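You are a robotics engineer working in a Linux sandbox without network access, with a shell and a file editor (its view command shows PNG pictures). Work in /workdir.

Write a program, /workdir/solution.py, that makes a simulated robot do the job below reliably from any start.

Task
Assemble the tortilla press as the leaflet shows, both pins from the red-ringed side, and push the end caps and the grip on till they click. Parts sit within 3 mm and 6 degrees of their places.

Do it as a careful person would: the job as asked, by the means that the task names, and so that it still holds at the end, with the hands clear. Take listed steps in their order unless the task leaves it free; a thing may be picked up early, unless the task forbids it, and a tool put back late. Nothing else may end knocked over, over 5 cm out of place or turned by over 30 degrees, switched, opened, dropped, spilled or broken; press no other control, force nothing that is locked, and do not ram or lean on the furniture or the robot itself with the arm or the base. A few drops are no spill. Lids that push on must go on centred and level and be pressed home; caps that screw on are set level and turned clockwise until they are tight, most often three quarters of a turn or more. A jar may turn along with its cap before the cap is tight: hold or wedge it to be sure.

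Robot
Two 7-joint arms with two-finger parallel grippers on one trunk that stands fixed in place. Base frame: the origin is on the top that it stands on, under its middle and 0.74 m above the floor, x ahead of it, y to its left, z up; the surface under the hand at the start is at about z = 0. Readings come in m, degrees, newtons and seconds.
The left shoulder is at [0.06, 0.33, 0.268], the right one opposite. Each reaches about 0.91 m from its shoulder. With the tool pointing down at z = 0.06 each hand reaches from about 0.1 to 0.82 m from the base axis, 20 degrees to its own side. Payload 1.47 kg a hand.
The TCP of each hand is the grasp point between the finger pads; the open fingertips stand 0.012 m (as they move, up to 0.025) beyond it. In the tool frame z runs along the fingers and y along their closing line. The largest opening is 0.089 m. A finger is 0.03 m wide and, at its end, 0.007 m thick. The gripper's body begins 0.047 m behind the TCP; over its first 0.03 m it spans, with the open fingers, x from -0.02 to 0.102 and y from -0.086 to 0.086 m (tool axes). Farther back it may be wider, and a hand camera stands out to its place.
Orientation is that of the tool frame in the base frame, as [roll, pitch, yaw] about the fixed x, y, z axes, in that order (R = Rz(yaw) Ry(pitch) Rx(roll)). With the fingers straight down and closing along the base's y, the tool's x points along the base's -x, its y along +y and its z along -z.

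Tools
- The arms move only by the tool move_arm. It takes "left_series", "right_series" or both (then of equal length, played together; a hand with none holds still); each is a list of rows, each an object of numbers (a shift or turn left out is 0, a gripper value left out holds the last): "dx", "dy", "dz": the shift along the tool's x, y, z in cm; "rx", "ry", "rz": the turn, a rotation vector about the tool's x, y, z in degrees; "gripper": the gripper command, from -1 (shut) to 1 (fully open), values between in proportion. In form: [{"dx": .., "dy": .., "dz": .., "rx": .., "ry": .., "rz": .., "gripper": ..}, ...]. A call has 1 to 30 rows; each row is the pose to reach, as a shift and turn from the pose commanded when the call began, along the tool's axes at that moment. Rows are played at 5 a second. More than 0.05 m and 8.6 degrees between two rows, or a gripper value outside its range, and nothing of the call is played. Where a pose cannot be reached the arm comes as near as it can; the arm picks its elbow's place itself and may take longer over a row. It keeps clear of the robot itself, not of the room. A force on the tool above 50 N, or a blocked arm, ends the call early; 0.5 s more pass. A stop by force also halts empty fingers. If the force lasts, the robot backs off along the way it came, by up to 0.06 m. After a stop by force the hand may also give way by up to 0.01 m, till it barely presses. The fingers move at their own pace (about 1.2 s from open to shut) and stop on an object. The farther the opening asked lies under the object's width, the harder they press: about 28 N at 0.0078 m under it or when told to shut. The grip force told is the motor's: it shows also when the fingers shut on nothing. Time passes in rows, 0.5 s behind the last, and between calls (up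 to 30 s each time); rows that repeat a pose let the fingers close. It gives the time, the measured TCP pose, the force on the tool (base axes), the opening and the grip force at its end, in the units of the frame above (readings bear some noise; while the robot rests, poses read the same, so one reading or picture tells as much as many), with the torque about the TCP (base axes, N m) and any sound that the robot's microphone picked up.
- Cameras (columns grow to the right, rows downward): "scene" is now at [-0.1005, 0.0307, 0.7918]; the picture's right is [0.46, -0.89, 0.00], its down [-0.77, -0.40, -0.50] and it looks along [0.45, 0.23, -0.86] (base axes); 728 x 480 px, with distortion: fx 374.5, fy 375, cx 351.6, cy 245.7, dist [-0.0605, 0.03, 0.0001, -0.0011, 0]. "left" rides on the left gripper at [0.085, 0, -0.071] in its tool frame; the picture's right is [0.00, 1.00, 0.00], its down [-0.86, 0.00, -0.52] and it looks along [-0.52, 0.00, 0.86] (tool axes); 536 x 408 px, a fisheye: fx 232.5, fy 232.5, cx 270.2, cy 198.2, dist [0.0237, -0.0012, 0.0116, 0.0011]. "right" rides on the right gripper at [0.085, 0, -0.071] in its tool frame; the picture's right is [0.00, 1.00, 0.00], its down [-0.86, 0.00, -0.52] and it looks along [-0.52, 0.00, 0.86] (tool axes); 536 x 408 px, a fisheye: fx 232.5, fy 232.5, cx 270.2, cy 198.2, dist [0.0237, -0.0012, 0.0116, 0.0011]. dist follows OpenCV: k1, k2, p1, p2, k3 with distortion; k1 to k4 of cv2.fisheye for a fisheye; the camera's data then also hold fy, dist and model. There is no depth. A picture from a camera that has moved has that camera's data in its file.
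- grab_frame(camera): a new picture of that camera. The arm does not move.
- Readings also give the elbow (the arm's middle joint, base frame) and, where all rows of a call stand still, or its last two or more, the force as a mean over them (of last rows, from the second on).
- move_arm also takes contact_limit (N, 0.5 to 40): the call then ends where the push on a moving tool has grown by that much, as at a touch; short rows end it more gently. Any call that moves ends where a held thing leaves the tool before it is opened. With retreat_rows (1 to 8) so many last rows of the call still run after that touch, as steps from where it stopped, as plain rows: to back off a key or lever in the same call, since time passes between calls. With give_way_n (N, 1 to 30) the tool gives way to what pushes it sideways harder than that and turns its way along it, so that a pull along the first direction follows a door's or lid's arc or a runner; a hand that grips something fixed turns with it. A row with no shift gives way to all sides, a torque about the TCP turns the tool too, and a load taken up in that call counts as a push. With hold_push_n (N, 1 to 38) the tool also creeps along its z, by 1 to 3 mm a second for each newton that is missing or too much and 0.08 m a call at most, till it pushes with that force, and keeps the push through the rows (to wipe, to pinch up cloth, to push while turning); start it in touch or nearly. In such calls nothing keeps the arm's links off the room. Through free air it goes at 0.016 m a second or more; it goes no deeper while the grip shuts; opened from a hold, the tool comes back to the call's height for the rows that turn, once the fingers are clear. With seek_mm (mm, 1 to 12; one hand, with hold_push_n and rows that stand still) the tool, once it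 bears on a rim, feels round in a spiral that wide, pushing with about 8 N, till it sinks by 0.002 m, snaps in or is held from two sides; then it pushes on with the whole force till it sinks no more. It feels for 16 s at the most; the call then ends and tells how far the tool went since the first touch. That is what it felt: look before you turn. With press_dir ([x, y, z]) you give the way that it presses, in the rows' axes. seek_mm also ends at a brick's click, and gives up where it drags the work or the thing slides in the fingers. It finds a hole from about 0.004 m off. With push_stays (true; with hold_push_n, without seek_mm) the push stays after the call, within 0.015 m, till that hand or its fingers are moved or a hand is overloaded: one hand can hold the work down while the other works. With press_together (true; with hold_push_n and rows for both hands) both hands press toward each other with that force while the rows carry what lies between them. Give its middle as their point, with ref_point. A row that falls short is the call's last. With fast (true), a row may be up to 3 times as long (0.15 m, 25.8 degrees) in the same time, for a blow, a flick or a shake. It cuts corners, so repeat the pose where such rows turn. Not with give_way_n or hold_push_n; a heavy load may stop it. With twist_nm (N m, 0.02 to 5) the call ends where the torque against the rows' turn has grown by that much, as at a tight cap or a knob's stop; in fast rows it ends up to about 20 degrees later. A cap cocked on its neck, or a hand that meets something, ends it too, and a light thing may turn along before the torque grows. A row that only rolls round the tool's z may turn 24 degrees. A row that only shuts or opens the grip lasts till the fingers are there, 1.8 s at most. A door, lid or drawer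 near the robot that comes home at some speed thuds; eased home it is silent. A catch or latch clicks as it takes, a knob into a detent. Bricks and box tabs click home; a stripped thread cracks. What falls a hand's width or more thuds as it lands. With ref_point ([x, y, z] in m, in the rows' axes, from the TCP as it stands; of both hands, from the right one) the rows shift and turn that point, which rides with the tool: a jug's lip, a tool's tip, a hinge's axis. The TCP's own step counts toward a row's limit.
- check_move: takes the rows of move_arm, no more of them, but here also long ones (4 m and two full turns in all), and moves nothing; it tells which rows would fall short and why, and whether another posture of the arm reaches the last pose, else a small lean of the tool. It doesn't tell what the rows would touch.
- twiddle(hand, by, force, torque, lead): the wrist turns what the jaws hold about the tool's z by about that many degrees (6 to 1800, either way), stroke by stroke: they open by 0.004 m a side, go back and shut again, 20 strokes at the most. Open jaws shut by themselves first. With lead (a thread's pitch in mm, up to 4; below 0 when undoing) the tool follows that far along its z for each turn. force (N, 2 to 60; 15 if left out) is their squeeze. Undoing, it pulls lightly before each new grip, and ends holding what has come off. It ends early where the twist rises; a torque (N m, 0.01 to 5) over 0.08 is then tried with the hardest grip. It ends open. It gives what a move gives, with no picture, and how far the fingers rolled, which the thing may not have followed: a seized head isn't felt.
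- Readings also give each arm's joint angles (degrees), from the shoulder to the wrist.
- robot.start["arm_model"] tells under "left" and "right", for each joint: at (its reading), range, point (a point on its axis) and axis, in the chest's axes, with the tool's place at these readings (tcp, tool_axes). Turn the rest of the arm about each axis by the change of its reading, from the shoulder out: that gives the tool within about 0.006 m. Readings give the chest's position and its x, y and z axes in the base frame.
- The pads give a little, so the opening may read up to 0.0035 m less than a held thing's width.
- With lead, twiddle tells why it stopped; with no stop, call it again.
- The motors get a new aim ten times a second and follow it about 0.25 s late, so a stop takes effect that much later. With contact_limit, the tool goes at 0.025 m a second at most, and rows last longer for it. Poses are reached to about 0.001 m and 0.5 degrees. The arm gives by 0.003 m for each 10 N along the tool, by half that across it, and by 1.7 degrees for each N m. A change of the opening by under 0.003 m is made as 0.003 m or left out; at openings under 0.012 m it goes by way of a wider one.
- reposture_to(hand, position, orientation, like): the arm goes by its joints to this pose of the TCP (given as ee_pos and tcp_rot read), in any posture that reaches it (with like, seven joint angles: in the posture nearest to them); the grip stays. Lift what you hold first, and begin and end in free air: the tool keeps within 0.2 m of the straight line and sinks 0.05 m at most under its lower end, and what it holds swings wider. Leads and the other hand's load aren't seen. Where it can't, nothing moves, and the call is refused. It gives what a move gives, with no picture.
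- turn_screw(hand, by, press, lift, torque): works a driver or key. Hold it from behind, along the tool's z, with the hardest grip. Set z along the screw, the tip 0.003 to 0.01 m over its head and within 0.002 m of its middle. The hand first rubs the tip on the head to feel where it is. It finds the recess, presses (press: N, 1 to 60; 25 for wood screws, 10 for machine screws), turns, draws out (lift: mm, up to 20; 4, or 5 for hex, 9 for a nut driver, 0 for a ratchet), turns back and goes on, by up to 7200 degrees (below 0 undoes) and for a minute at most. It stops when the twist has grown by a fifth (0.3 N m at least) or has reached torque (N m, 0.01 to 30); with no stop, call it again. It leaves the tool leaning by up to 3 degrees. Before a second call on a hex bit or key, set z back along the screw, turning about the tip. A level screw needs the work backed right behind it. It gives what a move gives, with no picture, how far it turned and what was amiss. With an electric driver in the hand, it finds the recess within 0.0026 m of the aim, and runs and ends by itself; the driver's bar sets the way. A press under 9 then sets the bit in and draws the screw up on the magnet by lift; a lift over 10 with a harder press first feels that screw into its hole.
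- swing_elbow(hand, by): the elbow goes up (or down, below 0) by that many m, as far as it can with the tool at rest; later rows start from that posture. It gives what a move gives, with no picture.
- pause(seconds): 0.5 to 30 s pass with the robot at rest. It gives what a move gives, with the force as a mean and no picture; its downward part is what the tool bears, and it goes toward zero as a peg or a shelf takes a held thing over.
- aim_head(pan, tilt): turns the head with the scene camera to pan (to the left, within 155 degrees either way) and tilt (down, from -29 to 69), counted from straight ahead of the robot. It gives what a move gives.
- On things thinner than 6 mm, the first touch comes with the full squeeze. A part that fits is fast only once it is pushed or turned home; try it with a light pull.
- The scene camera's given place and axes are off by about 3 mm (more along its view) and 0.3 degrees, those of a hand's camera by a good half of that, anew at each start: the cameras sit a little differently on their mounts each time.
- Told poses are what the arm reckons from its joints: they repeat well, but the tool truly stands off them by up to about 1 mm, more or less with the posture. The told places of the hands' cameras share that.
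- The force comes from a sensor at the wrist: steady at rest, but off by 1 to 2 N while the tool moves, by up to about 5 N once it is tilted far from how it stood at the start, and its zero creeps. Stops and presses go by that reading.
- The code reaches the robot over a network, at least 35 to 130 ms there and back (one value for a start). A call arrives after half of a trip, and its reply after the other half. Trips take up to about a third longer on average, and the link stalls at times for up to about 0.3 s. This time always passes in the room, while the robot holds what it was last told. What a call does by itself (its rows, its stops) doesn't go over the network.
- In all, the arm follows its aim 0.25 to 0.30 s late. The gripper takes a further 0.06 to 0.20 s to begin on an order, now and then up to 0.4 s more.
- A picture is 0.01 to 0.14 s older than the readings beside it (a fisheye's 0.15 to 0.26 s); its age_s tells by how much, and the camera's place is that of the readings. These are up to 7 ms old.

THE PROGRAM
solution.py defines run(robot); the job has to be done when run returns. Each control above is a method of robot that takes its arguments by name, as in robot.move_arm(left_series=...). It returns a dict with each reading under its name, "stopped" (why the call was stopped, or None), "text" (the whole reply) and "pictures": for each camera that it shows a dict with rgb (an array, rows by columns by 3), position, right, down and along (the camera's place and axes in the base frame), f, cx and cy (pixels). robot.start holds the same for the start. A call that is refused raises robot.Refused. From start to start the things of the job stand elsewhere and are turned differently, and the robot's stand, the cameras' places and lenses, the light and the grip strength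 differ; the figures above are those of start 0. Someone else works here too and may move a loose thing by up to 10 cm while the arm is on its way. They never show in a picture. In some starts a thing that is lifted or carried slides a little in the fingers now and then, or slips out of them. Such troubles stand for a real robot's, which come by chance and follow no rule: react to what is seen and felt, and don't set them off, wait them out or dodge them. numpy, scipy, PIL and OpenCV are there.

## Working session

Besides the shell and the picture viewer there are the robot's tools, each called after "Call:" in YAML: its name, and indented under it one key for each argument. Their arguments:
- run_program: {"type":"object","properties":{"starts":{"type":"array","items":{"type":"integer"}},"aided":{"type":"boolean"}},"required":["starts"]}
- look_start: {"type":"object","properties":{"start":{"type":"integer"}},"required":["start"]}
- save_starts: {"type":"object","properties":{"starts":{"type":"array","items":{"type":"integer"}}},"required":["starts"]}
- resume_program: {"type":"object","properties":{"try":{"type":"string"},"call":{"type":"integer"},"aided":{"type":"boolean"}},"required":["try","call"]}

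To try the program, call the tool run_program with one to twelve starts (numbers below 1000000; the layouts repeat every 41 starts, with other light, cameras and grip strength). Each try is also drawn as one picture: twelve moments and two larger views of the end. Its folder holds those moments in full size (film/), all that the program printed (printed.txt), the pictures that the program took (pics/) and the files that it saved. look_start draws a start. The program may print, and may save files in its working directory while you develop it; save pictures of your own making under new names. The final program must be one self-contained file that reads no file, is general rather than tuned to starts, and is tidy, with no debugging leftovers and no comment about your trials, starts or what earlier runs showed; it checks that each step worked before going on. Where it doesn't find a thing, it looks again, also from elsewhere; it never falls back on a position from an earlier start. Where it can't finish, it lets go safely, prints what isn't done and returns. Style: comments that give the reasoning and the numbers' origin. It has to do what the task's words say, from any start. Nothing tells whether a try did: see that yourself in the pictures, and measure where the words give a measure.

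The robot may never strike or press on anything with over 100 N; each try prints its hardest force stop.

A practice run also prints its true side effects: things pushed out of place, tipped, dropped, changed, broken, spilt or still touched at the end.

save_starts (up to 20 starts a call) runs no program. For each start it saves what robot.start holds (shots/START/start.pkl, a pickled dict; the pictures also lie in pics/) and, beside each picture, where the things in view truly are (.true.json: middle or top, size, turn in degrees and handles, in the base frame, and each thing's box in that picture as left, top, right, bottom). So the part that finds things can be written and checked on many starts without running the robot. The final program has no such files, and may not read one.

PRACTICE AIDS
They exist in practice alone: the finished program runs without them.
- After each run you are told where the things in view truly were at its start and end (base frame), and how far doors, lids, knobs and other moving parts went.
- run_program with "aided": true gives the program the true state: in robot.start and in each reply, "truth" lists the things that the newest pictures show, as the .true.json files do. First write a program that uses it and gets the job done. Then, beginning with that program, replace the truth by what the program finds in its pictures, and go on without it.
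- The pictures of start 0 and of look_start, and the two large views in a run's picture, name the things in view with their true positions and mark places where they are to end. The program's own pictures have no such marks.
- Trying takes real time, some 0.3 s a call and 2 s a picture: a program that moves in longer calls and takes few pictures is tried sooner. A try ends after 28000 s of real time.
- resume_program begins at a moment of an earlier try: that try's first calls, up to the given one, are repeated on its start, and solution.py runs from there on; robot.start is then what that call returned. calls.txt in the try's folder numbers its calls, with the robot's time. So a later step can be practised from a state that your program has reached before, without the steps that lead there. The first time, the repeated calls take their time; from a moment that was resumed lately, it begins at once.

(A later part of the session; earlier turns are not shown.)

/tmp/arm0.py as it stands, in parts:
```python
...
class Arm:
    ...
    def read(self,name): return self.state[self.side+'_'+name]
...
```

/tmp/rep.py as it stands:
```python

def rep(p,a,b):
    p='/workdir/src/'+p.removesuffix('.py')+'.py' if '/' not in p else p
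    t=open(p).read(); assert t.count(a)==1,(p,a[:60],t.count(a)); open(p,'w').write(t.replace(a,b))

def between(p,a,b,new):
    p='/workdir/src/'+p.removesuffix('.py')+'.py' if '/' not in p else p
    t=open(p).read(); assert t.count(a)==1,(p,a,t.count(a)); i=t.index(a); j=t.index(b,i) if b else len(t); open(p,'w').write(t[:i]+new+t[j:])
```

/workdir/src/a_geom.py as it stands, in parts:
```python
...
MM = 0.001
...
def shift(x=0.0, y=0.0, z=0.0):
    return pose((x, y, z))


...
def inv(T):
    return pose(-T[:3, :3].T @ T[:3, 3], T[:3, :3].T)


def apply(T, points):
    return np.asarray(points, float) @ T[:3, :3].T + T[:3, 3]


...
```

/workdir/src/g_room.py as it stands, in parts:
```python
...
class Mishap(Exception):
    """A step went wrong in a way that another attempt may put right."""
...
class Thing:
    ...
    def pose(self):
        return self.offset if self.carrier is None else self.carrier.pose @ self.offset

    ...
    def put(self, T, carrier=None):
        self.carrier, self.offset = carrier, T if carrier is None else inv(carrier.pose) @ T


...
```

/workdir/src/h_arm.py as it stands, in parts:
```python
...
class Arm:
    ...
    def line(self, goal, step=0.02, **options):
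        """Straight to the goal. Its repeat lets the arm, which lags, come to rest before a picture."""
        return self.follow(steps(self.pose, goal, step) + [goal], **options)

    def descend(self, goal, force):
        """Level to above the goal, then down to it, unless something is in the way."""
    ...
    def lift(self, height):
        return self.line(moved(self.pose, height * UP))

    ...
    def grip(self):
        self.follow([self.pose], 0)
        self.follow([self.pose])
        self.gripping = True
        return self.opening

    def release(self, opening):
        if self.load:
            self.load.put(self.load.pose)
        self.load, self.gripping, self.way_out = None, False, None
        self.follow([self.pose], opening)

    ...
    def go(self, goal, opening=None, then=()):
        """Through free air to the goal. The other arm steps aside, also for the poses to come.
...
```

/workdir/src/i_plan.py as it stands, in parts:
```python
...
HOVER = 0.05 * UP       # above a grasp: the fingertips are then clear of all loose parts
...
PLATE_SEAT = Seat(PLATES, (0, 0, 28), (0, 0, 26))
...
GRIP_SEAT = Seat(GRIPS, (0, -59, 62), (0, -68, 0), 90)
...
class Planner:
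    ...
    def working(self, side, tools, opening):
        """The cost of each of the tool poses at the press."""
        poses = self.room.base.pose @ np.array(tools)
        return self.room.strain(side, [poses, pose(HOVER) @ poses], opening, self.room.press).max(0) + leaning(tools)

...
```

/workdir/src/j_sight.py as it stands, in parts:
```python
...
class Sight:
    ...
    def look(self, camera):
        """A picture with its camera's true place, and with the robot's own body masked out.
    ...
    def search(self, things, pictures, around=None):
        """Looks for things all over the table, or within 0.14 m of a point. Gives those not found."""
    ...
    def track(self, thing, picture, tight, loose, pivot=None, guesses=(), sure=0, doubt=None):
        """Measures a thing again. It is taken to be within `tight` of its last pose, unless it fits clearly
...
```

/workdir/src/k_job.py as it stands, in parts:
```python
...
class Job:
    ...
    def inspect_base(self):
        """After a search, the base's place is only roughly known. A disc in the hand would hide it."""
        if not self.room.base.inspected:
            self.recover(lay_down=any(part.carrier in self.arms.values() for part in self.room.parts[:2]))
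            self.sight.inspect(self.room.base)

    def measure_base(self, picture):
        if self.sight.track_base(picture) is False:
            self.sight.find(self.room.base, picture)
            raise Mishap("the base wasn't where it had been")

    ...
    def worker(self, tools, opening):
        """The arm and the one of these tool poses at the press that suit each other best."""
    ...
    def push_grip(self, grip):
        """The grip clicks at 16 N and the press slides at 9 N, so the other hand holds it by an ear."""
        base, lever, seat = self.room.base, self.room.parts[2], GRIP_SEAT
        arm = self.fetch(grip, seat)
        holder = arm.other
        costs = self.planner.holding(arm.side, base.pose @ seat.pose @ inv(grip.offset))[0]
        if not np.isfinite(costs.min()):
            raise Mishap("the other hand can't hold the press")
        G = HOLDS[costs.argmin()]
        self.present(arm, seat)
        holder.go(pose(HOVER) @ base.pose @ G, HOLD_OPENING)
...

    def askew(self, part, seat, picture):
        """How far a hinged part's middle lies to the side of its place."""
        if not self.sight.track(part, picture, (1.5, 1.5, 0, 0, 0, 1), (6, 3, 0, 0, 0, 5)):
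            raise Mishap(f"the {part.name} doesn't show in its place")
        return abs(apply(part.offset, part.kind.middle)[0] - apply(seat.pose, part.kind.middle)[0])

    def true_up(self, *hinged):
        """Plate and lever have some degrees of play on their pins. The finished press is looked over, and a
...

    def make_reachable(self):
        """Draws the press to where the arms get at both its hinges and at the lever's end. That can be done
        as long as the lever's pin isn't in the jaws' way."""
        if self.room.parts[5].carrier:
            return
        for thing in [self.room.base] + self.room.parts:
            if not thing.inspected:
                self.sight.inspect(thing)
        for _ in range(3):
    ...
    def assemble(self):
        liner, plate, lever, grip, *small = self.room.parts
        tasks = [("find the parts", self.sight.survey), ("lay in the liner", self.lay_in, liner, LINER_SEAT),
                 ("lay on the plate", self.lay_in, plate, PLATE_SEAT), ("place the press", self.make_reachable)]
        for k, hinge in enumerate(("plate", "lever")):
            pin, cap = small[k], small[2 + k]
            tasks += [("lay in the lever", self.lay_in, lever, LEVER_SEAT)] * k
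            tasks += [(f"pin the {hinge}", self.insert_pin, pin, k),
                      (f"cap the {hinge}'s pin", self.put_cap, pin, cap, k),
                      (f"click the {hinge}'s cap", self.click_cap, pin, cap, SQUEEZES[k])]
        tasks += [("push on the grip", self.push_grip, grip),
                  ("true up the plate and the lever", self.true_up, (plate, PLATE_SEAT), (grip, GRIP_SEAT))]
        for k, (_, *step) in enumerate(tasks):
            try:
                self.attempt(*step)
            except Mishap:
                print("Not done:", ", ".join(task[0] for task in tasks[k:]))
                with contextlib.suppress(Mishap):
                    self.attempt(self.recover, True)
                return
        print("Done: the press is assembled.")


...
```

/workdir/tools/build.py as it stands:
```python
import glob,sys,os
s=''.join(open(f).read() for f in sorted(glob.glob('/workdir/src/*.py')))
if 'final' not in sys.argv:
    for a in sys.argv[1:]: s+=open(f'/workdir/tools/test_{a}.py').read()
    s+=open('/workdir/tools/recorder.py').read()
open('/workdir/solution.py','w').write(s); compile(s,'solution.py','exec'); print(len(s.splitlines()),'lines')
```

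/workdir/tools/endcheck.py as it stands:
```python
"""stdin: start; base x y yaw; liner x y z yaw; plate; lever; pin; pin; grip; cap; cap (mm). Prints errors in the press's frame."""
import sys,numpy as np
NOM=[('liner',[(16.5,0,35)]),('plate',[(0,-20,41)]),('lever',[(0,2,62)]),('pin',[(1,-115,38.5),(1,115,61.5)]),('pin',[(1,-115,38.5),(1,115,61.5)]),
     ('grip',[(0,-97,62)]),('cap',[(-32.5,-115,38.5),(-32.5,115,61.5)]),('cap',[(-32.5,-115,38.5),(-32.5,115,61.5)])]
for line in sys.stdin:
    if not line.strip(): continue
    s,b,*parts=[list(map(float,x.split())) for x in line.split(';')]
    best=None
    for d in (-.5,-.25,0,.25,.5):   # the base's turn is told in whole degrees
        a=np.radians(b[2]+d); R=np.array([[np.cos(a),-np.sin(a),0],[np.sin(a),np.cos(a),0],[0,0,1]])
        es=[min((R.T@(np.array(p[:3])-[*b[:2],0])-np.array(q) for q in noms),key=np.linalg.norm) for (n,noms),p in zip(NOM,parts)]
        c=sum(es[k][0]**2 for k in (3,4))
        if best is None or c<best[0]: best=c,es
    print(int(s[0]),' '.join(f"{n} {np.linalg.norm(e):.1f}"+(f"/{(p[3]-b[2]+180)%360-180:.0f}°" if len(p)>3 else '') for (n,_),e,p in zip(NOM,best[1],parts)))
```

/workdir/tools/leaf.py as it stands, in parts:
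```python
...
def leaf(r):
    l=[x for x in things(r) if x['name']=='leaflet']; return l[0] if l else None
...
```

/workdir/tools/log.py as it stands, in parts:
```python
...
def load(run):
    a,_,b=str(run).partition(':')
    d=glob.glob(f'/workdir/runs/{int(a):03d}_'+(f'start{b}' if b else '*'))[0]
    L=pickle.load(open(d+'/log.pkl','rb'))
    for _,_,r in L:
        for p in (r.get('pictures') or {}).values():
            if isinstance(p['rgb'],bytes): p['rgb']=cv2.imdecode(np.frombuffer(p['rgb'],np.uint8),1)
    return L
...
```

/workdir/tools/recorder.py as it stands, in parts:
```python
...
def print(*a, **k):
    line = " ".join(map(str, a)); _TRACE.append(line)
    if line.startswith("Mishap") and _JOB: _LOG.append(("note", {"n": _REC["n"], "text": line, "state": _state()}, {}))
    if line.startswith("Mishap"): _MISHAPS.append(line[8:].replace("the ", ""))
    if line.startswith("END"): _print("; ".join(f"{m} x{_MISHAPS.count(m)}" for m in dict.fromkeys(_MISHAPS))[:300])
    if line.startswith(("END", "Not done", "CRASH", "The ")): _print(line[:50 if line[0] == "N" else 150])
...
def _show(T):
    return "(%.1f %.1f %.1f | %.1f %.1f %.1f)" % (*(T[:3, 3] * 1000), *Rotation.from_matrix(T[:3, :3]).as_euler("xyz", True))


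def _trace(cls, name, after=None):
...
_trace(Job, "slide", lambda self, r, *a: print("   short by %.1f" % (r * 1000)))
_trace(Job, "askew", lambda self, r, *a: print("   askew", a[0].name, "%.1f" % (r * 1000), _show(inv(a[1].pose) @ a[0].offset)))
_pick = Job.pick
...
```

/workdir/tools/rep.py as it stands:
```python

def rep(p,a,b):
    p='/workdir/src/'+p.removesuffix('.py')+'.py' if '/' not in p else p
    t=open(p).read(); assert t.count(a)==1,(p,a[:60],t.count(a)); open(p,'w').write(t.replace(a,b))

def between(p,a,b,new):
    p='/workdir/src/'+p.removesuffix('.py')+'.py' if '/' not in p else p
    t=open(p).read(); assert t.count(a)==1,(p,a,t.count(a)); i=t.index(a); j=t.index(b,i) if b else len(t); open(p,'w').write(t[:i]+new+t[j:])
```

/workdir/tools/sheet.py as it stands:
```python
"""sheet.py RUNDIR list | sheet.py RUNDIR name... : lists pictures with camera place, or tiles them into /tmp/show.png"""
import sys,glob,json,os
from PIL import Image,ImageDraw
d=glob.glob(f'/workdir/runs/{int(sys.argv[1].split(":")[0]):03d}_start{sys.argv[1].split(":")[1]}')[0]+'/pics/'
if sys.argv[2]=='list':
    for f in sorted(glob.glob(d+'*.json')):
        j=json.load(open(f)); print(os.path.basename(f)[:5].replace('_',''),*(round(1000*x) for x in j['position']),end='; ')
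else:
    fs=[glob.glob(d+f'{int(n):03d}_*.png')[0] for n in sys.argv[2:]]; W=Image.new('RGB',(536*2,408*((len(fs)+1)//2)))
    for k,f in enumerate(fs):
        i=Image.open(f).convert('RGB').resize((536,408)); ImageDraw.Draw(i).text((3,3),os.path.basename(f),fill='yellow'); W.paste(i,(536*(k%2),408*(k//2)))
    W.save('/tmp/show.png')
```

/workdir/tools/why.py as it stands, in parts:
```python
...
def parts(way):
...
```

```bash
cd /workdir && export OMP_NUM_THREADS=1 OPENBLAS_NUM_THREADS=1 && cat > /tmp/ask2.py <<'EOF'
import glob,pickle,numpy as np,re
rows=[]
for d in sorted(glob.glob('/workdir/runs/03[0-7]_*')+glob.glob('/workdir/runs/04[12]_*')):
    try: L=pickle.load(open(d+'/log.pkl','rb')); tr=open(d+'/trace.txt').read()
    except Exception: continue
    m=re.search(r'#(\d+) t=\S+ true_up',tr)
    if not m: continue
    truth=base=None; prev=None
    for name,kw,r in L:
        if r.get('truth') and name=='grab_frame': truth={}; [truth.setdefault(x['name'],[]).append(x) for x in r['truth']]
        if name=='track' and kw['n']>int(m.group(1)):
            if kw['name']=='base': base=kw['after']; prev=None
            elif kw['name']=='plate': prev='plate'
            elif kw['name']=='grip' and 'tortilla press base' in truth and 'lever grip' in truth and len(truth.get('press pin',[]))==2:
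                b=truth['tortilla press base'][0]; p=sorted((np.array(x['centre']) for x in truth['press pin']),key=lambda c:c[2])
                ya=np.degrees(np.arctan2(*(p[1]-p[0])[1::-1]))-90; ya=b['yaw']+np.clip((ya-b['yaw']+180)%360-180,-.5,.5)*0.6
                a=np.radians(ya); tx=1000*np.array([np.cos(a),np.sin(a)])@(np.array(truth['lever grip'][0]['centre'])-b['centre'])[:2]
                g=np.linalg.inv(base)@kw['after']@[-.0374,0,0,1]; cam=np.linalg.inv(base)@kw['frame'][:,3]
                rows.append((prev=='plate',g[0]*1000-tx,tx,*(1000*cam[:3]),(np.degrees(np.arctan2(base[1,0],base[0,0]))-ya+180)%360-180))
r=np.array(rows,float); np.set_printoptions(precision=2,suppress=True)
for k,n in ((1,'overview'),(0,'close')):
    q=r[r[:,0]==k]; print(n,len(q),'err mean %.2f sd %.2f max %.1f'%(q[:,1].mean(),q[:,1].std(),abs(q[:,1]).max()),'yaw sd %.2f'%q[:,6].std(),'cam',q[:,3:6].mean(0),q[:,3:6].std(0))
    A=np.c_[np.ones(len(q)),q[:,3:5]/100]; c=np.linalg.lstsq(A,q[:,1],rcond=None)[0]; print('  vs camera x,y',c,'rest %.2f'%(q[:,1]-A@c).std(),'corr with yaw err %.2f'%np.corrcoef(q[:,1],q[:,6])[0,1])
EOF
python3 /tmp/ask2.py
```

```text
overview 128 err mean -0.63 sd 1.39 max 5.5 yaw sd 0.30 cam [ -7.46  59.39 219.85] [59.42 28.25  1.9 ]
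  vs camera x,y [-0.48  1.44 -0.07] rest 1.09 corr with yaw err -0.68
close 27 err mean 0.05 sd 0.48 max 1.0 yaw sd 0.30 cam [  0.99 -25.57 199.44] [ 1.46 44.36  1.62]
  vs camera x,y [ 0.13 -1.94  0.24] rest 0.47 corr with yaw err -0.31
```

```bash
cd /workdir && export OMP_NUM_THREADS=1 OPENBLAS_NUM_THREADS=1 && cat > /tmp/ask3.py <<'EOF'
import glob,pickle,numpy as np,re,sys
rows=[]
for d in sorted(glob.glob('/workdir/runs/03[0-7]_*')+glob.glob('/workdir/runs/04[12]_*')):
    try: L=pickle.load(open(d+'/log.pkl','rb')); tr=open(d+'/trace.txt').read()
    except Exception: continue
    m=re.search(r'#(\d+) t=\S+ true_up',tr)
    if not m: continue
    truth=base=None; first=True
    for k,(name,kw,r) in enumerate(L):
        if r.get('truth') and name=='grab_frame': truth={}; [truth.setdefault(x['name'],[]).append(x) for x in r['truth']]
        if name=='track':
            if kw['name']=='base': base=kw['after']
            elif kw['name']=='plate' and not kw['held'] and kw['after'][2,3]>0.02 and 'tortilla press base' in truth and 'pressing plate' in truth:
                b=truth['tortilla press base'][0]; a=np.radians(b['yaw']); tx=1000*np.array([np.cos(a),np.sin(a)])@(np.array(truth['pressing plate'][0]['centre'])-b['centre'])[:2]
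                g=np.linalg.inv(base)@kw['after']@[0,-.02,0,1]; cam=np.linalg.inv(base)@kw['frame'][:,3]
                end=kw['n']>int(m.group(1)); over=end and L[k+1][0]=='track'
                rows.append((2 if over else 1 if end else 0,g[0]*1000-tx,tx,*(1000*cam[:3]),over and first)); first=first and not over
r=np.array(rows,float); np.set_printoptions(precision=2,suppress=True)
for k,n in ((2,'overview'),(1,'close at the end'),(0,'after laying')):
    q=r[r[:,0]==k]; print(n,len(q),'err mean %.2f sd %.2f max %.1f'%(q[:,1].mean(),q[:,1].std(),abs(q[:,1]).max()),'true sd %.2f max %.1f'%(q[:,2].std(),abs(q[:,2]).max()))
print('true offsets before any truing',np.sort(np.abs(r[r[:,6]>0][:,2]))[-12:])
EOF
python3 /tmp/ask3.py
```

```text
overview 128 err mean -0.13 sd 0.80 max 3.3 true sd 0.68 max 1.8
close at the end 6 err mean -0.13 sd 0.33 max 0.5 true sd 0.77 max 1.6
after laying 196 err mean -0.25 sd 0.74 max 3.9 true sd 1.00 max 3.9
true offsets before any truing [1.09 1.17 1.25 1.27 1.31 1.35 1.38 1.44 1.57 1.68 1.73 1.81]
```

```bash
cd /workdir && export OMP_NUM_THREADS=1 OPENBLAS_NUM_THREADS=1 && cat > /tmp/fix2.py <<'EOF'
exec(open('/workdir/tools/rep.py').read())
s=open('/workdir/src/k_job.py').read()
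a=s.index('    def askew(self'); b=s.index('    def make_reachable(self')
s=s[:a]+'''    def true_up(self, part, seat):
        """Plate and lever have some degrees of play on their pins. Only from straight above can a sideways
        offset be told from a height. A part that is off by over 1.3 mm of the 3 mm allowed is drawn straight."""
        base = self.room.base
        self.inspect_base()
        arm, G = self.worker([seat.pose @ G for G in part.kind.grasps], part.kind.opening)
        for _ in range(4):
            arm.go(pose(HOVER) @ base.pose @ G, part.kind.opening, [base.pose @ G])
            picture = self.sight.look(arm.side)
            self.measure_base(picture)
            if not self.sight.track(part, picture, (1.5, 1.5, 0, 0, 0, 1), (6, 3, 0, 0, 0, 5)):
                raise Mishap(f"the {part.name} doesn't show in its place")
            if abs(apply(part.offset - seat.pose, part.kind.middle)[0]) < 1.3 * MM:
                arm.lift(0.04)
                return
            start = part.pose @ inv(seat.pose) @ G
            if not arm.descend(start, 6):
                raise Mishap(f"the fingers met something on their way down to the {part.name}")
            arm.grip()
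            # Only the swing is undone: along the press, the pin holds the part.
            along = apply(inv(base.pose), start[:3, 3])[1] - G[1, 3]
            arm.line(base.pose @ shift(0, along) @ G, 0.002)
            arm.release(part.kind.opening)
            part.put(base.pose @ seat.pose, base)
            arm.lift(0.045)
        raise Mishap(f"the {part.name} doesn't stay straight")

'''+s[b:]
s=s.replace('''        tasks += [("push on the grip", self.push_grip, grip),
                  ("true up the plate and the lever", self.true_up, (plate, PLATE_SEAT), (grip, GRIP_SEAT))]
''','''        tasks += [("push on the grip", self.push_grip, grip), ("true up the plate", self.true_up, plate, PLATE_SEAT),
                  ("true up the lever", self.true_up, grip, GRIP_SEAT)]
''')
open('/workdir/src/k_job.py','w').write(s)
r=open('/workdir/tools/recorder.py').read()
r=r.replace('''_trace(Job, "askew", lambda self, r, *a: print("   askew", a[0].name, "%.1f" % (r * 1000), _show(inv(a[1].pose) @ a[0].offset)))''','''_trace(Job, "true_up", lambda self, r, *a: print("   trued", a[0].name, "%.1f" % (1000 * apply(a[0].offset - a[1].pose, a[0].kind.middle)[0])))''')
open('/workdir/tools/recorder.py','w').write(r)
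EOF
python3 /tmp/fix2.py && cat > /tmp/reach.py <<'EOF'
import glob,pickle,numpy as np
ns={}; exec(''.join(open(f).read() for f in sorted(glob.glob('/workdir/src/*.py'))),ns); flat=ns['flat']
out=[]
for d in sorted(glob.glob('/workdir/runs/03[0-7]_*')+glob.glob('/workdir/runs/04[12]_*')):
    try: L=pickle.load(open(d+'/log.pkl','rb'))
    except Exception: continue
    if 'Done:' not in open(d+'/trace.txt').read(): continue
    tr=[kw for n,kw,r in L if n=='track' and kw['name']=='base'][-1]
    room=ns['Room'](); leaf=dict(tr['screens'])['leaflet']; room.leaflet.put(leaf); room.base.put(tr['after'])
    t=room.table=ns['Table'].__new__(ns['Table']); t.half=np.array([.65,.425]); t.frame=leaf@ns['shift'](0,-.26)
    for p,s in zip(room.parts,ns['SEATS']): p.put(room.base.pose@s.pose,room.base)
    P=ns['Planner'](room)
    out.append([min(P.working(side,[s.pose@G for G in p.kind.grasps],p.kind.opening).min() for side in ('left','right')) for p,s in ((room.parts[1],ns['PLATE_SEAT']),(room.parts[3],ns['GRIP_SEAT']))])
out=np.array(out); print(len(out),np.sort(out,0)[-6:].round(2).T)
EOF
python3 /tmp/reach.py; python3 tools/build.py
```

```text
102 [[0. 0. 0. 0. 0. 0.]
 [0. 0. 0. 0. 0. 0.]]
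2389 lines
```

Call:
run_program:
  starts: [321,322,323,324,325,326,327,328,332,341]
  aided: true

```text
start 321: the program ran to its end; ended at 453 s after 278 calls; force stops 0; side effects: none; picture: runs/043_start321/film.png
truly, at the start (base frame, m): tortilla press base middle [0.393, -0.155, 0.036], turned -89.0 degrees; press liner middle [0.413, -0.351, 0.011], turned 174.0 degrees; pressing plate middle [0.179, 0.063, 0.013], turned 175.0 degrees; press lever middle [0.485, 0.182, 0.008], turned -110.0 degrees; press pin middle [0.513, -0.508, 0.02], turned -31.0 degrees; press pin middle [0.563, -0.539, 0.02], turned 149.0 degrees; lever grip middle [0.473, 0.272, 0.011], turned -72.0 degrees; end cap middle [0.186, -0.401, 0.01], turned -82.0 degrees; end cap middle [0.252, -0.512, 0.01], turned -92.0 degrees; leaflet middle [0.678, -0.195, 0.133], turned -90.0 degrees; pin rest middle [0.541, -0.518, 0.011], turned -121.0 degrees
truly, at the end (base frame, m): tortilla press base middle [0.396, -0.155, 0.036], turned -89.0 degrees; press liner middle [0.396, -0.171, 0.035], turned -89.0 degrees; pressing plate middle [0.376, -0.156, 0.041], turned -89.0 degrees; press lever middle [0.398, -0.155, 0.062], turned -89.0 degrees; press pin middle [0.281, -0.158, 0.039], turned 1.0 degrees; lever grip middle [0.299, -0.157, 0.062], turned -89.0 degrees; end cap middle [0.511, -0.122, 0.062], turned -174.0 degrees; end cap middle [0.281, -0.124, 0.039], turned 174.0 degrees; pin rest middle [0.54, -0.518, 0.011], turned -121.0 degrees; leaflet middle [0.678, -0.195, 0.133], turned -90.0 degrees
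truly, parts that move: stove front left knob turns from 180 (shut) to 0 (open) degrees: 180 at the start, 180 to 180 on the way, 180 at the end

END calls=278 t=452.9 cpu=43

start 322: the program ran to its end; ended at 387 s after 247 calls; force stops 0; side effects: none; picture: runs/043_start322/film.png
truly, at the start (base frame, m): tortilla press base middle [0.437, -0.269, 0.036], turned -93.0 degrees; press liner middle [0.347, -0.462, 0.011], turned 179.0 degrees; pressing plate middle [0.348, -0.05, 0.013], turned -80.0 degrees; press lever middle [0.347, 0.096, 0.008], turned -84.0 degrees; press pin middle [0.379, -0.602, 0.02], turned -2.0 degrees; press pin middle [0.438, -0.603, 0.02], turned 178.0 degrees; lever grip middle [0.311, 0.186, 0.011], turned -62.0 degrees; end cap middle [0.24, -0.598, 0.01], turned -126.0 degrees; end cap middle [0.286, -0.598, 0.01], turned -123.0 degrees; leaflet middle [0.684, -0.25, 0.133], turned -90.0 degrees; stove front left knob middle [0.186, -0.985, 0.117], turned to 180.0 degrees (shut 180.0, open 0.0)
truly, at the end (base frame, m): tortilla press base middle [0.441, -0.27, 0.036], turned -93.0 degrees; press liner middle [0.44, -0.286, 0.035], turned -93.0 degrees; pressing plate middle [0.42, -0.268, 0.041], turned -93.0 degrees; press lever middle [0.443, -0.27, 0.062], turned -93.0 degrees; press pin middle [0.556, -0.278, 0.062], turned -4.0 degrees; press pin middle [0.326, -0.265, 0.039], turned 178.0 degrees; lever grip middle [0.344, -0.265, 0.062], turned -93.0 degrees; end cap middle [0.558, -0.244, 0.062], turned 179.0 degrees; end cap middle [0.327, -0.232, 0.039], turned -10.0 degrees; leaflet middle [0.684, -0.25, 0.133], turned -90.0 degrees; pin rest middle [0.407, -0.595, 0.011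], turned -91.0 degrees
truly, parts that move: stove front left knob turns from 180 (shut) to 0 (open) degrees: 180 at the start, 180 to 180 on the way, 180 at the end

END calls=247 t=387.1 cpu=40

start 323: the program ran to its end; ended at 479 s after 295 calls; force stops 0; side effects: none; picture: runs/043_start323/film.png
truly, at the start (base frame, m): tortilla press base middle [0.375, -0.276, 0.036], turned -90.0 degrees; press liner middle [0.405, -0.469, 0.011], turned -180.0 degrees; pressing plate middle [0.409, -0.062, 0.013], turned 96.0 degrees; press lever middle [0.293, 0.101, 0.008], turned -96.0 degrees; press pin middle [0.455, -0.62, 0.02], turned 6.0 degrees; press pin middle [0.514, -0.614, 0.02], turned -174.0 degrees; lever grip middle [0.502, 0.131, 0.011], turned -68.0 degrees; end cap middle [0.266, -0.613, 0.01], turned -73.0 degrees; end cap middle [0.219, -0.61, 0.01], turned -56.0 degrees; leaflet middle [0.65, -0.233, 0.133], turned -94.0 degrees; stove front left knob middle [0.186, -0.985, 0.117], turned to 180.0 degrees (shut 180.0, open 0.0); pin rest middle [0.484, -0.611, 0.011], turned -84.0 degrees
truly, at the end (base frame, m): tortilla press base middle [0.377, -0.276, 0.036], turned -90.0 degrees; press liner middle [0.377, -0.291, 0.035], turned -89.0 degrees; pressing plate middle [0.357, -0.276, 0.041], turned -90.0 degrees; press lever middle [0.379, -0.276, 0.062], turned -90.0 degrees; press pin middle [0.262, -0.277, 0.038], turned 0.0 degrees; press pin middle [0.492, -0.277, 0.062], turned -180.0 degrees; lever grip middle [0.28, -0.276, 0.062], turned -90.0 degrees; end cap middle [0.262, -0.244, 0.038], turned 1.0 degrees; end cap middle [0.492, -0.243, 0.062], turned 0.0 degrees; leaflet middle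 [0.65, -0.233, 0.133], turned -94.0 degrees; pin rest middle [0.483, -0.61, 0.011], turned -84.0 degrees
truly, parts that move: stove front left knob turns from 180 (shut) to 0 (open) degrees: 180 at the start, 180 to 180 on the way, 180 at the end

END calls=295 t=479.0 cpu=46

start 324: the program ran to its end; ended at 480 s after 302 calls; force stops 0; side effects: none; picture: runs/043_start324/film.png
truly, at the start (base frame, m): tortilla press base middle [0.401, -0.162, 0.036], turned -86.0 degrees; press liner middle [0.391, -0.367, 0.011], turned 178.0 degrees; pressing plate middle [0.234, 0.059, 0.013], turned -180.0 degrees; press lever middle [0.305, 0.195, 0.008], turned -86.0 degrees; press pin middle [0.421, -0.521, 0.02], turned -1.0 degrees; press pin middle [0.48, -0.522, 0.02], turned 180.0 degrees; lever grip middle [0.465, 0.303, 0.011], turned -125.0 degrees; end cap middle [0.253, -0.451, 0.01], turned -118.0 degrees; end cap middle [0.188, -0.428, 0.01], turned -64.0 degrees; stove front left knob middle [0.186, -0.885, 0.117], turned to 180.0 degrees (shut 180.0, open 0.0); leaflet middle [0.665, -0.171, 0.133], turned -93.0 degrees; pin rest middle [0.451, -0.515, 0.011], turned -91.0 degrees
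truly, at the end (base frame, m): tortilla press base middle [0.404, -0.162, 0.036], turned -87.0 degrees; press liner middle [0.404, -0.178, 0.035], turned -86.0 degrees; pressing plate middle [0.384, -0.163, 0.041], turned -86.0 degrees; press lever middle [0.406, -0.162, 0.062], turned -86.0 degrees; press pin middle [0.519, -0.157, 0.062], turned 0.0 degrees; press pin middle [0.289, -0.17, 0.039], turned -176.0 degrees; lever grip middle [0.307, -0.168, 0.062], turned -86.0 degrees; end cap middle [0.518, -0.123, 0.062], turned -170.0 degrees; end cap middle [0.287, -0.136, 0.039], turned -176.0 degrees; pin rest middle [0.45, -0.515, 0.011], turned -91.0 degrees; leaflet middle [0.665, -0.171, 0.133], turned -93.0 degrees
truly, parts that move: stove front left knob turns from 180 (shut) to 0 (open) degrees: 180 at the start, 180 to 180 on the way, 180 at the end
plate slipped out of fingers x1
END calls=302 t=480.2 cpu=45

start 325: the program ran to its end; ended at 580 s after 333 calls; force stops 0; side effects: none; picture: runs/043_start325/film.png
truly, at the start (base frame, m): tortilla press base middle [0.34, 0.246, 0.036], turned -92.0 degrees; press liner middle [0.282, 0.043, 0.011], turned -179.0 degrees; pressing plate middle [0.256, 0.479, 0.013], turned -92.0 degrees; press lever middle [0.219, 0.593, 0.008], turned -90.0 degrees; press pin middle [0.386, -0.146, 0.02], turned 37.0 degrees; press pin middle [0.433, -0.11, 0.02], turned -142.0 degrees; lever grip middle [0.225, 0.674, 0.011], turned -117.0 degrees; end cap middle [0.115, 0.05, 0.01], turned -78.0 degrees; end cap middle [0.29, -0.145, 0.01], turned -114.0 degrees; pin rest middle [0.405, -0.123, 0.011], turned -53.0 degrees; leaflet middle [0.584, 0.25, 0.133], turned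 -90.0 degrees
truly, at the end (base frame, m): tortilla press base middle [0.293, 0.114, 0.036], turned -79.0 degrees; press liner middle [0.296, 0.099, 0.035], turned -79.0 degrees; pressing plate middle [0.273, 0.11, 0.041], turned -78.0 degrees; press lever middle [0.294, 0.114, 0.062], turned -79.0 degrees; press pin middle [0.406, 0.135, 0.061], turned 11.0 degrees; press pin middle [0.181, 0.09, 0.039], turned -168.0 degrees; lever grip middle [0.197, 0.095, 0.062], turned -79.0 degrees; end cap middle [0.174, 0.123, 0.039], turned -168.0 degrees; pin rest middle [0.404, -0.124, 0.011], turned -53.0 degrees; leaflet middle [0.584, 0.25, 0.133], turned -90.0 degrees; stove front left knob middle [0.086, -0.485, 0.117], turned to 180.0 degrees (shut 180.0, open 0.0)
truly, parts that move: stove front left knob turns from 180 (shut) to 0 (open) degrees: 180 at the start, 180 to 180 on the way, 180 at the end
base wasn't where it had been x1; no hand can take cap to its place x1
END calls=333 t=580.1 cpu=67

start 326: the program ran to its end; ended at 647 s after 368 calls; force stops 0; side effects: none; picture: runs/043_start326/film.png
truly, at the start (base frame, m): tortilla press base middle [0.323, 0.257, 0.036], turned -89.0 degrees; press liner middle [0.293, 0.038, 0.011], turned -179.0 degrees; pressing plate middle [0.313, 0.476, 0.013], turned 83.0 degrees; press lever middle [0.263, 0.597, 0.008], turned -90.0 degrees; press pin middle [0.332, -0.096, 0.02], turned -38.0 degrees; press pin middle [0.379, -0.132, 0.02], turned 142.0 degrees; lever grip middle [0.361, 0.676, 0.011], turned -80.0 degrees; end cap middle [0.127, -0.048, 0.01], turned -130.0 degrees; end cap middle [0.231, -0.117, 0.01], turned -62.0 degrees; leaflet middle [0.584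, 0.25, 0.133], turned -90.0 degrees; pin rest middle [0.36, -0.109, 0.011], turned -128.0 degrees
truly, at the end (base frame, m): tortilla press base middle [0.288, 0.162, 0.036], turned -62.0 degrees; press liner middle [0.294, 0.149, 0.035], turned -63.0 degrees; pressing plate middle [0.27, 0.153, 0.041], turned -62.0 degrees; press lever middle [0.288, 0.162, 0.062], turned -62.0 degrees; press pin middle [0.186, 0.108, 0.039], turned 28.0 degrees; press pin middle [0.39, 0.214, 0.062], turned -152.0 degrees; lever grip middle [0.201, 0.116, 0.062], turned -62.0 degrees; end cap middle [0.374, 0.244, 0.062], turned 23.0 degrees; end cap middle [0.17, 0.138, 0.039], turned 28.0 degrees; pin rest middle [0.359, -0.109, 0.011], turned -128.0 degrees; leaflet middle [0.584, 0.25, 0.133], turned -90.0 degrees
truly, parts that move: stove front left knob turns from 180 (shut) to 0 (open) degrees: 180 at the start, 180 to 180 on the way, 180 at the end
base wasn't where it had been x1; liner slipped out of fingers x1; lever slipped out of fingers x1
END calls=368 t=646.8 cpu=85

start 327: the program ran to its end; ended at 479 s after 290 calls; force stops 0; side effects: none; picture: runs/043_start327/film.png
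truly, at the start (base frame, m): tortilla press base middle [0.331, -0.061, 0.036], turned 90.0 degrees; press liner middle [0.414, -0.268, 0.011], turned -179.0 degrees; pressing plate middle [0.446, 0.169, 0.013], turned -79.0 degrees; press lever middle [0.379, 0.322, 0.008], turned -89.0 degrees; press pin middle [0.369, -0.409, 0.02], turned -15.0 degrees; press pin middle [0.426, -0.424, 0.02], turned 165.0 degrees; lever grip middle [0.499, 0.382, 0.011], turned -80.0 degrees; end cap middle [0.214, -0.328, 0.01], turned -85.0 degrees; end cap middle [0.2, -0.412, 0.01], turned -126.0 degrees; pin rest middle [0.399, -0.41, 0.011], turned -105.0 degrees; leaflet middle [0.684, -0.05, 0.133], turned -90.0 degrees
truly, at the end (base frame, m): tortilla press base middle [0.329, -0.062, 0.036], turned 90.0 degrees; press liner middle [0.33, -0.046, 0.035], turned 90.0 degrees; pressing plate middle [0.35, -0.062, 0.041], turned 90.0 degrees; press lever middle [0.328, -0.062, 0.062], turned 90.0 degrees; press pin middle [0.444, -0.06, 0.038], turned -180.0 degrees; press pin middle [0.214, -0.061, 0.062], turned 1.0 degrees; lever grip middle [0.426, -0.062, 0.062], turned 90.0 degrees; end cap middle [0.214, -0.095, 0.062], turned 3.0 degrees; end cap middle [0.445, -0.093, 0.038], turned -179.0 degrees; pin rest middle [0.399, -0.41, 0.011], turned -105.0 degrees; leaflet middle [0.684, -0.05, 0.133], turned -90.0 degrees
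truly, parts that move: stove front left knob turns from 180 (shut) to 0 (open) degrees: 180 at the start, 180 to 180 on the way, 180 at the end

END calls=290 t=478.6 cpu=45

start 328: the program ran to its end; ended at 432 s after 259 calls; force stops 0; side effects: none; picture: runs/043_start328/film.png
truly, at the start (base frame, m): tortilla press base middle [0.356, 0.252, 0.036], turned -88.0 degrees; press liner middle [0.331, 0.042, 0.011], turned -176.0 degrees; pressing plate middle [0.391, 0.467, 0.013], turned -179.0 degrees; press lever middle [0.352, 0.607, 0.008], turned -90.0 degrees; press pin middle [0.525, -0.005, 0.02], turned -11.0 degrees; press pin middle [0.583, -0.016, 0.02], turned 169.0 degrees; lever grip middle [0.416, 0.666, 0.011], turned -70.0 degrees; end cap middle [0.393, -0.125, 0.01], turned -118.0 degrees; end cap middle [0.185, -0.05, 0.01], turned -69.0 degrees; pin rest middle [0.555, -0.004, 0.011], turned -101.0 degrees; leaflet middle [0.645, 0.292, 0.133], turned -92.0 degrees
truly, at the end (base frame, m): tortilla press base middle [0.362, 0.252, 0.036], turned -89.0 degrees; press liner middle [0.362, 0.236, 0.035], turned -89.0 degrees; pressing plate middle [0.341, 0.252, 0.041], turned -89.0 degrees; press lever middle [0.364, 0.252, 0.062], turned -90.0 degrees; press pin middle [0.247, 0.249, 0.039], turned 0.0 degrees; press pin middle [0.477, 0.252, 0.062], turned -179.0 degrees; lever grip middle [0.265, 0.251, 0.062], turned -90.0 degrees; end cap middle [0.247, 0.282, 0.039], turned -1.0 degrees; pin rest middle [0.556, -0.004, 0.011], turned -101.0 degrees; leaflet middle [0.645, 0.292, 0.133], turned -92.0 degrees
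truly, parts that move: stove front left knob turns from 180 (shut) to 0 (open) degrees: 180 at the start, 180 to 180 on the way, 180 at the end

END calls=259 t=432.2 cpu=42

start 332: the program ran to its end; ended at 450 s after 269 calls; force stops 0; side effects: none; picture: runs/043_start332/film.png
truly, at the start (base frame, m): tortilla press base middle [0.269, 0.233, 0.036], turned -88.0 degrees; press liner middle [0.289, 0.04, 0.011], turned -180.0 degrees; pressing plate middle [0.235, 0.46, 0.013], turned -79.0 degrees; press lever middle [0.331, 0.606, 0.008], turned -95.0 degrees; press pin middle [0.326, -0.155, 0.02], turned 3.0 degrees; press pin middle [0.384, -0.152, 0.02], turned -177.0 degrees; lever grip middle [0.292, 0.709, 0.011], turned -107.0 degrees; end cap middle [0.294, -0.083, 0.01], turned -111.0 degrees; end cap middle [0.23, -0.15, 0.01], turned -91.0 degrees; leaflet middle [0.555, 0.183, 0.133], turned -88.0 degrees; pin rest middle [0.355, -0.147, 0.011], turned -87.0 degrees
truly, at the end (base frame, m): tortilla press base middle [0.273, 0.158, 0.036], turned -60.0 degrees; press liner middle [0.28, 0.144, 0.035], turned -59.0 degrees; pressing plate middle [0.255, 0.149, 0.041], turned -59.0 degrees; press lever middle [0.273, 0.158, 0.062], turned -59.0 degrees; press pin middle [0.372, 0.215, 0.062], turned 30.0 degrees; press pin middle [0.174, 0.099, 0.038], turned -149.0 degrees; lever grip middle [0.188, 0.107, 0.062], turned -59.0 degrees; end cap middle [0.355, 0.244, 0.062], turned -147.0 degrees; end cap middle [0.157, 0.128, 0.038], turned 31.0 degrees; pin rest middle [0.354, -0.147, 0.011], turned -87.0 degrees; leaflet middle [0.555, 0.183, 0.133], turned -88.0 degrees
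truly, parts that move: stove front left knob turns from 180 (shut) to 0 (open) degrees: 180 at the start, 180 to 180 on the way, 180 at the end

END calls=269 t=450.3 cpu=54

start 341: the program ran to its end; ended at 464 s after 269 calls; force stops 0; side effects: none; picture: runs/043_start341/film.png
truly, at the start (base frame, m): tortilla press base middle [0.265, 0.237, 0.036], turned -88.0 degrees; press liner middle [0.289, 0.04, 0.011], turned -180.0 degrees; pressing plate middle [0.269, 0.479, 0.013], turned -92.0 degrees; press lever middle [0.16, 0.608, 0.008], turned -93.0 degrees; press pin middle [0.35, -0.151, 0.02], turned 18.0 degrees; press pin middle [0.406, -0.133, 0.02], turned -162.0 degrees; lever grip middle [0.355, 0.61, 0.011], turned -98.0 degrees; end cap middle [0.196, -0.089, 0.01], turned -69.0 degrees; end cap middle [0.088, -0.088, 0.01], turned -123.0 degrees; leaflet middle [0.549, 0.261, 0.133], turned -93.0 degrees; pin rest middle [0.376, -0.136, 0.011], turned -72.0 degrees
truly, at the end (base frame, m): tortilla press base middle [0.268, 0.161, 0.036], turned -59.0 degrees; press liner middle [0.275, 0.148, 0.035], turned -60.0 degrees; pressing plate middle [0.25, 0.152, 0.041], turned -59.0 degrees; press lever middle [0.268, 0.162, 0.062], turned -59.0 degrees; press pin middle [0.17, 0.101, 0.039], turned 30.0 degrees; press pin middle [0.367, 0.219, 0.062], turned -149.0 degrees; lever grip middle [0.183, 0.111, 0.062], turned -59.0 degrees; end cap middle [0.35, 0.248, 0.062], turned -149.0 degrees; end cap middle [0.152, 0.13, 0.039], turned -144.0 degrees; pin rest middle [0.376, -0.136, 0.011], turned -71.0 degrees; leaflet middle [0.549, 0.261, 0.133], turned -93.0 degrees
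truly, parts that move: stove front left knob turns from 180 (shut) to 0 (open) degrees: 180 at the start, 180 to 180 on the way, 180 at the end

END calls=269 t=464.2 cpu=55
```

```bash
cd /workdir && export OMP_NUM_THREADS=1 OPENBLAS_NUM_THREADS=1 && python3 tools/score.py 43; grep -c trued runs/043_*/trace.txt; grep trued runs/043_*/trace.txt | head -40; ls runs | tail -30
```

```text
043_321 liner(-0.5 -0.3 0|0) plate(0.7 -0.0 0|0) lever(0.0 -0.0 0|0) grip(0.3 -0.0 0|0) pin -0 pin 1 cap 2 cap -1 
043_322 liner(-0.5 -0.2 0|0) plate(-0.9 -1.1 0|0) lever(-0.1 -0.0 0|0) grip(0.1 -0.1 0|0) pin 0 cap 1 
043_323 liner(-1.5 -0.0 0|1) plate(-0.0 -0.0 0|0) lever(0.0 0.0 0|0) grip(-0.0 0.0 0|0) pin -0 pin 0 cap 0 cap -1 
043_324 liner(-0.5 -0.8 0|1) plate(-0.0 -0.0 0|1) lever(0.1 -0.0 0|1) grip(0.9 -0.2 0|1) pin 0 pin 1 cap -0 cap 0 
043_325 liner(-1.2 0.1 0|0) plate(0.1 -0.4 0|1) lever(0.2 -1.0 0|0) grip(0.3 -0.9 0|0) pin -0 pin 1 cap -0 cap 1 
043_326 liner(-2.2 -0.8 0|-1) plate(-0.5 -0.1 0|0) lever(0.0 -2.0 0|0) grip(-0.2 -1.4 0|0) pin -1 pin 1 cap 0 cap -2 
043_327 liner(-0.5 -1.0 0|0) plate(0.0 -1.0 0|0) lever(-0.0 -1.0 0|0) grip(0.0 0.0 0|0) pin 1 pin -0 cap -1 cap 2 
043_328 liner(-0.5 -0.3 0|0) plate(-0.4 -1.0 0|0) lever(0.0 -0.0 0|-1) grip(-0.7 -0.0 0|-1) pin -0 pin 1 cap 0 cap 1 
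043_332 liner(-0.9 -0.9 0|1) plate(-1.2 -0.1 0|1) lever(0.0 -2.0 0|1) grip(1.7 -2.1 0|1) pin -1 pin 1 cap -1 cap 0 
043_341 liner(-1.8 -0.7 0|-1) plate(-1.6 -0.1 0|0) lever(-0.9 -1.5 0|0) grip(-0.9 -1.6 0|0) pin -0 pin 0 cap 0 cap -1 
runs/043_start321/trace.txt:2
runs/043_start322/trace.txt:2
runs/043_start323/trace.txt:2
runs/043_start324/trace.txt:2
runs/043_start325/trace.txt:2
runs/043_start326/trace.txt:2
runs/043_start327/trace.txt:2
runs/043_start328/trace.txt:2
runs/043_start332/trace.txt:2
runs/043_start341/trace.txt:2
runs/043_start321/trace.txt:   trued plate 0.6
runs/043_start321/trace.txt:   trued grip -0.0
runs/043_start322/trace.txt:   trued plate -1.1
runs/043_start322/trace.txt:   trued grip 0.4
runs/043_start323/trace.txt:   trued plate -0.2
runs/043_start323/trace.txt:   trued grip 0.1
runs/043_start324/trace.txt:   trued plate 0.1
runs/043_start324/trace.txt:   trued grip 0.6
runs/043_start325/trace.txt:   trued plate -0.4
runs/043_start325/trace.txt:   trued grip 0.2
runs/043_start326/trace.txt:   trued plate -0.2
runs/043_start326/trace.txt:   trued grip 1.1
runs/043_start327/trace.txt:   trued plate -0.3
runs/043_start327/trace.txt:   trued grip -0.6
runs/043_start328/trace.txt:   trued plate -0.1
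runs/043_start328/trace.txt:   trued grip 0.4
runs/043_start332/trace.txt:   trued plate 0.3
runs/043_start332/trace.txt:   trued grip 1.1
runs/043_start341/trace.txt:   trued plate -1.2
runs/043_start341/trace.txt:   trued grip 0.1
040_start306
040_start307
040_start308
040_start309
041_start291
041_start299
041_start300
041_start307
042_start310
042_start311
042_start312
042_start313
042_start314
042_start315
042_start316
042_start317
042_start318
042_start319
042_start320
042_start348
043_start321
043_start322
043_start323
043_start324
043_start325
043_start326
043_start327
043_start328
043_start332
043_start341
```

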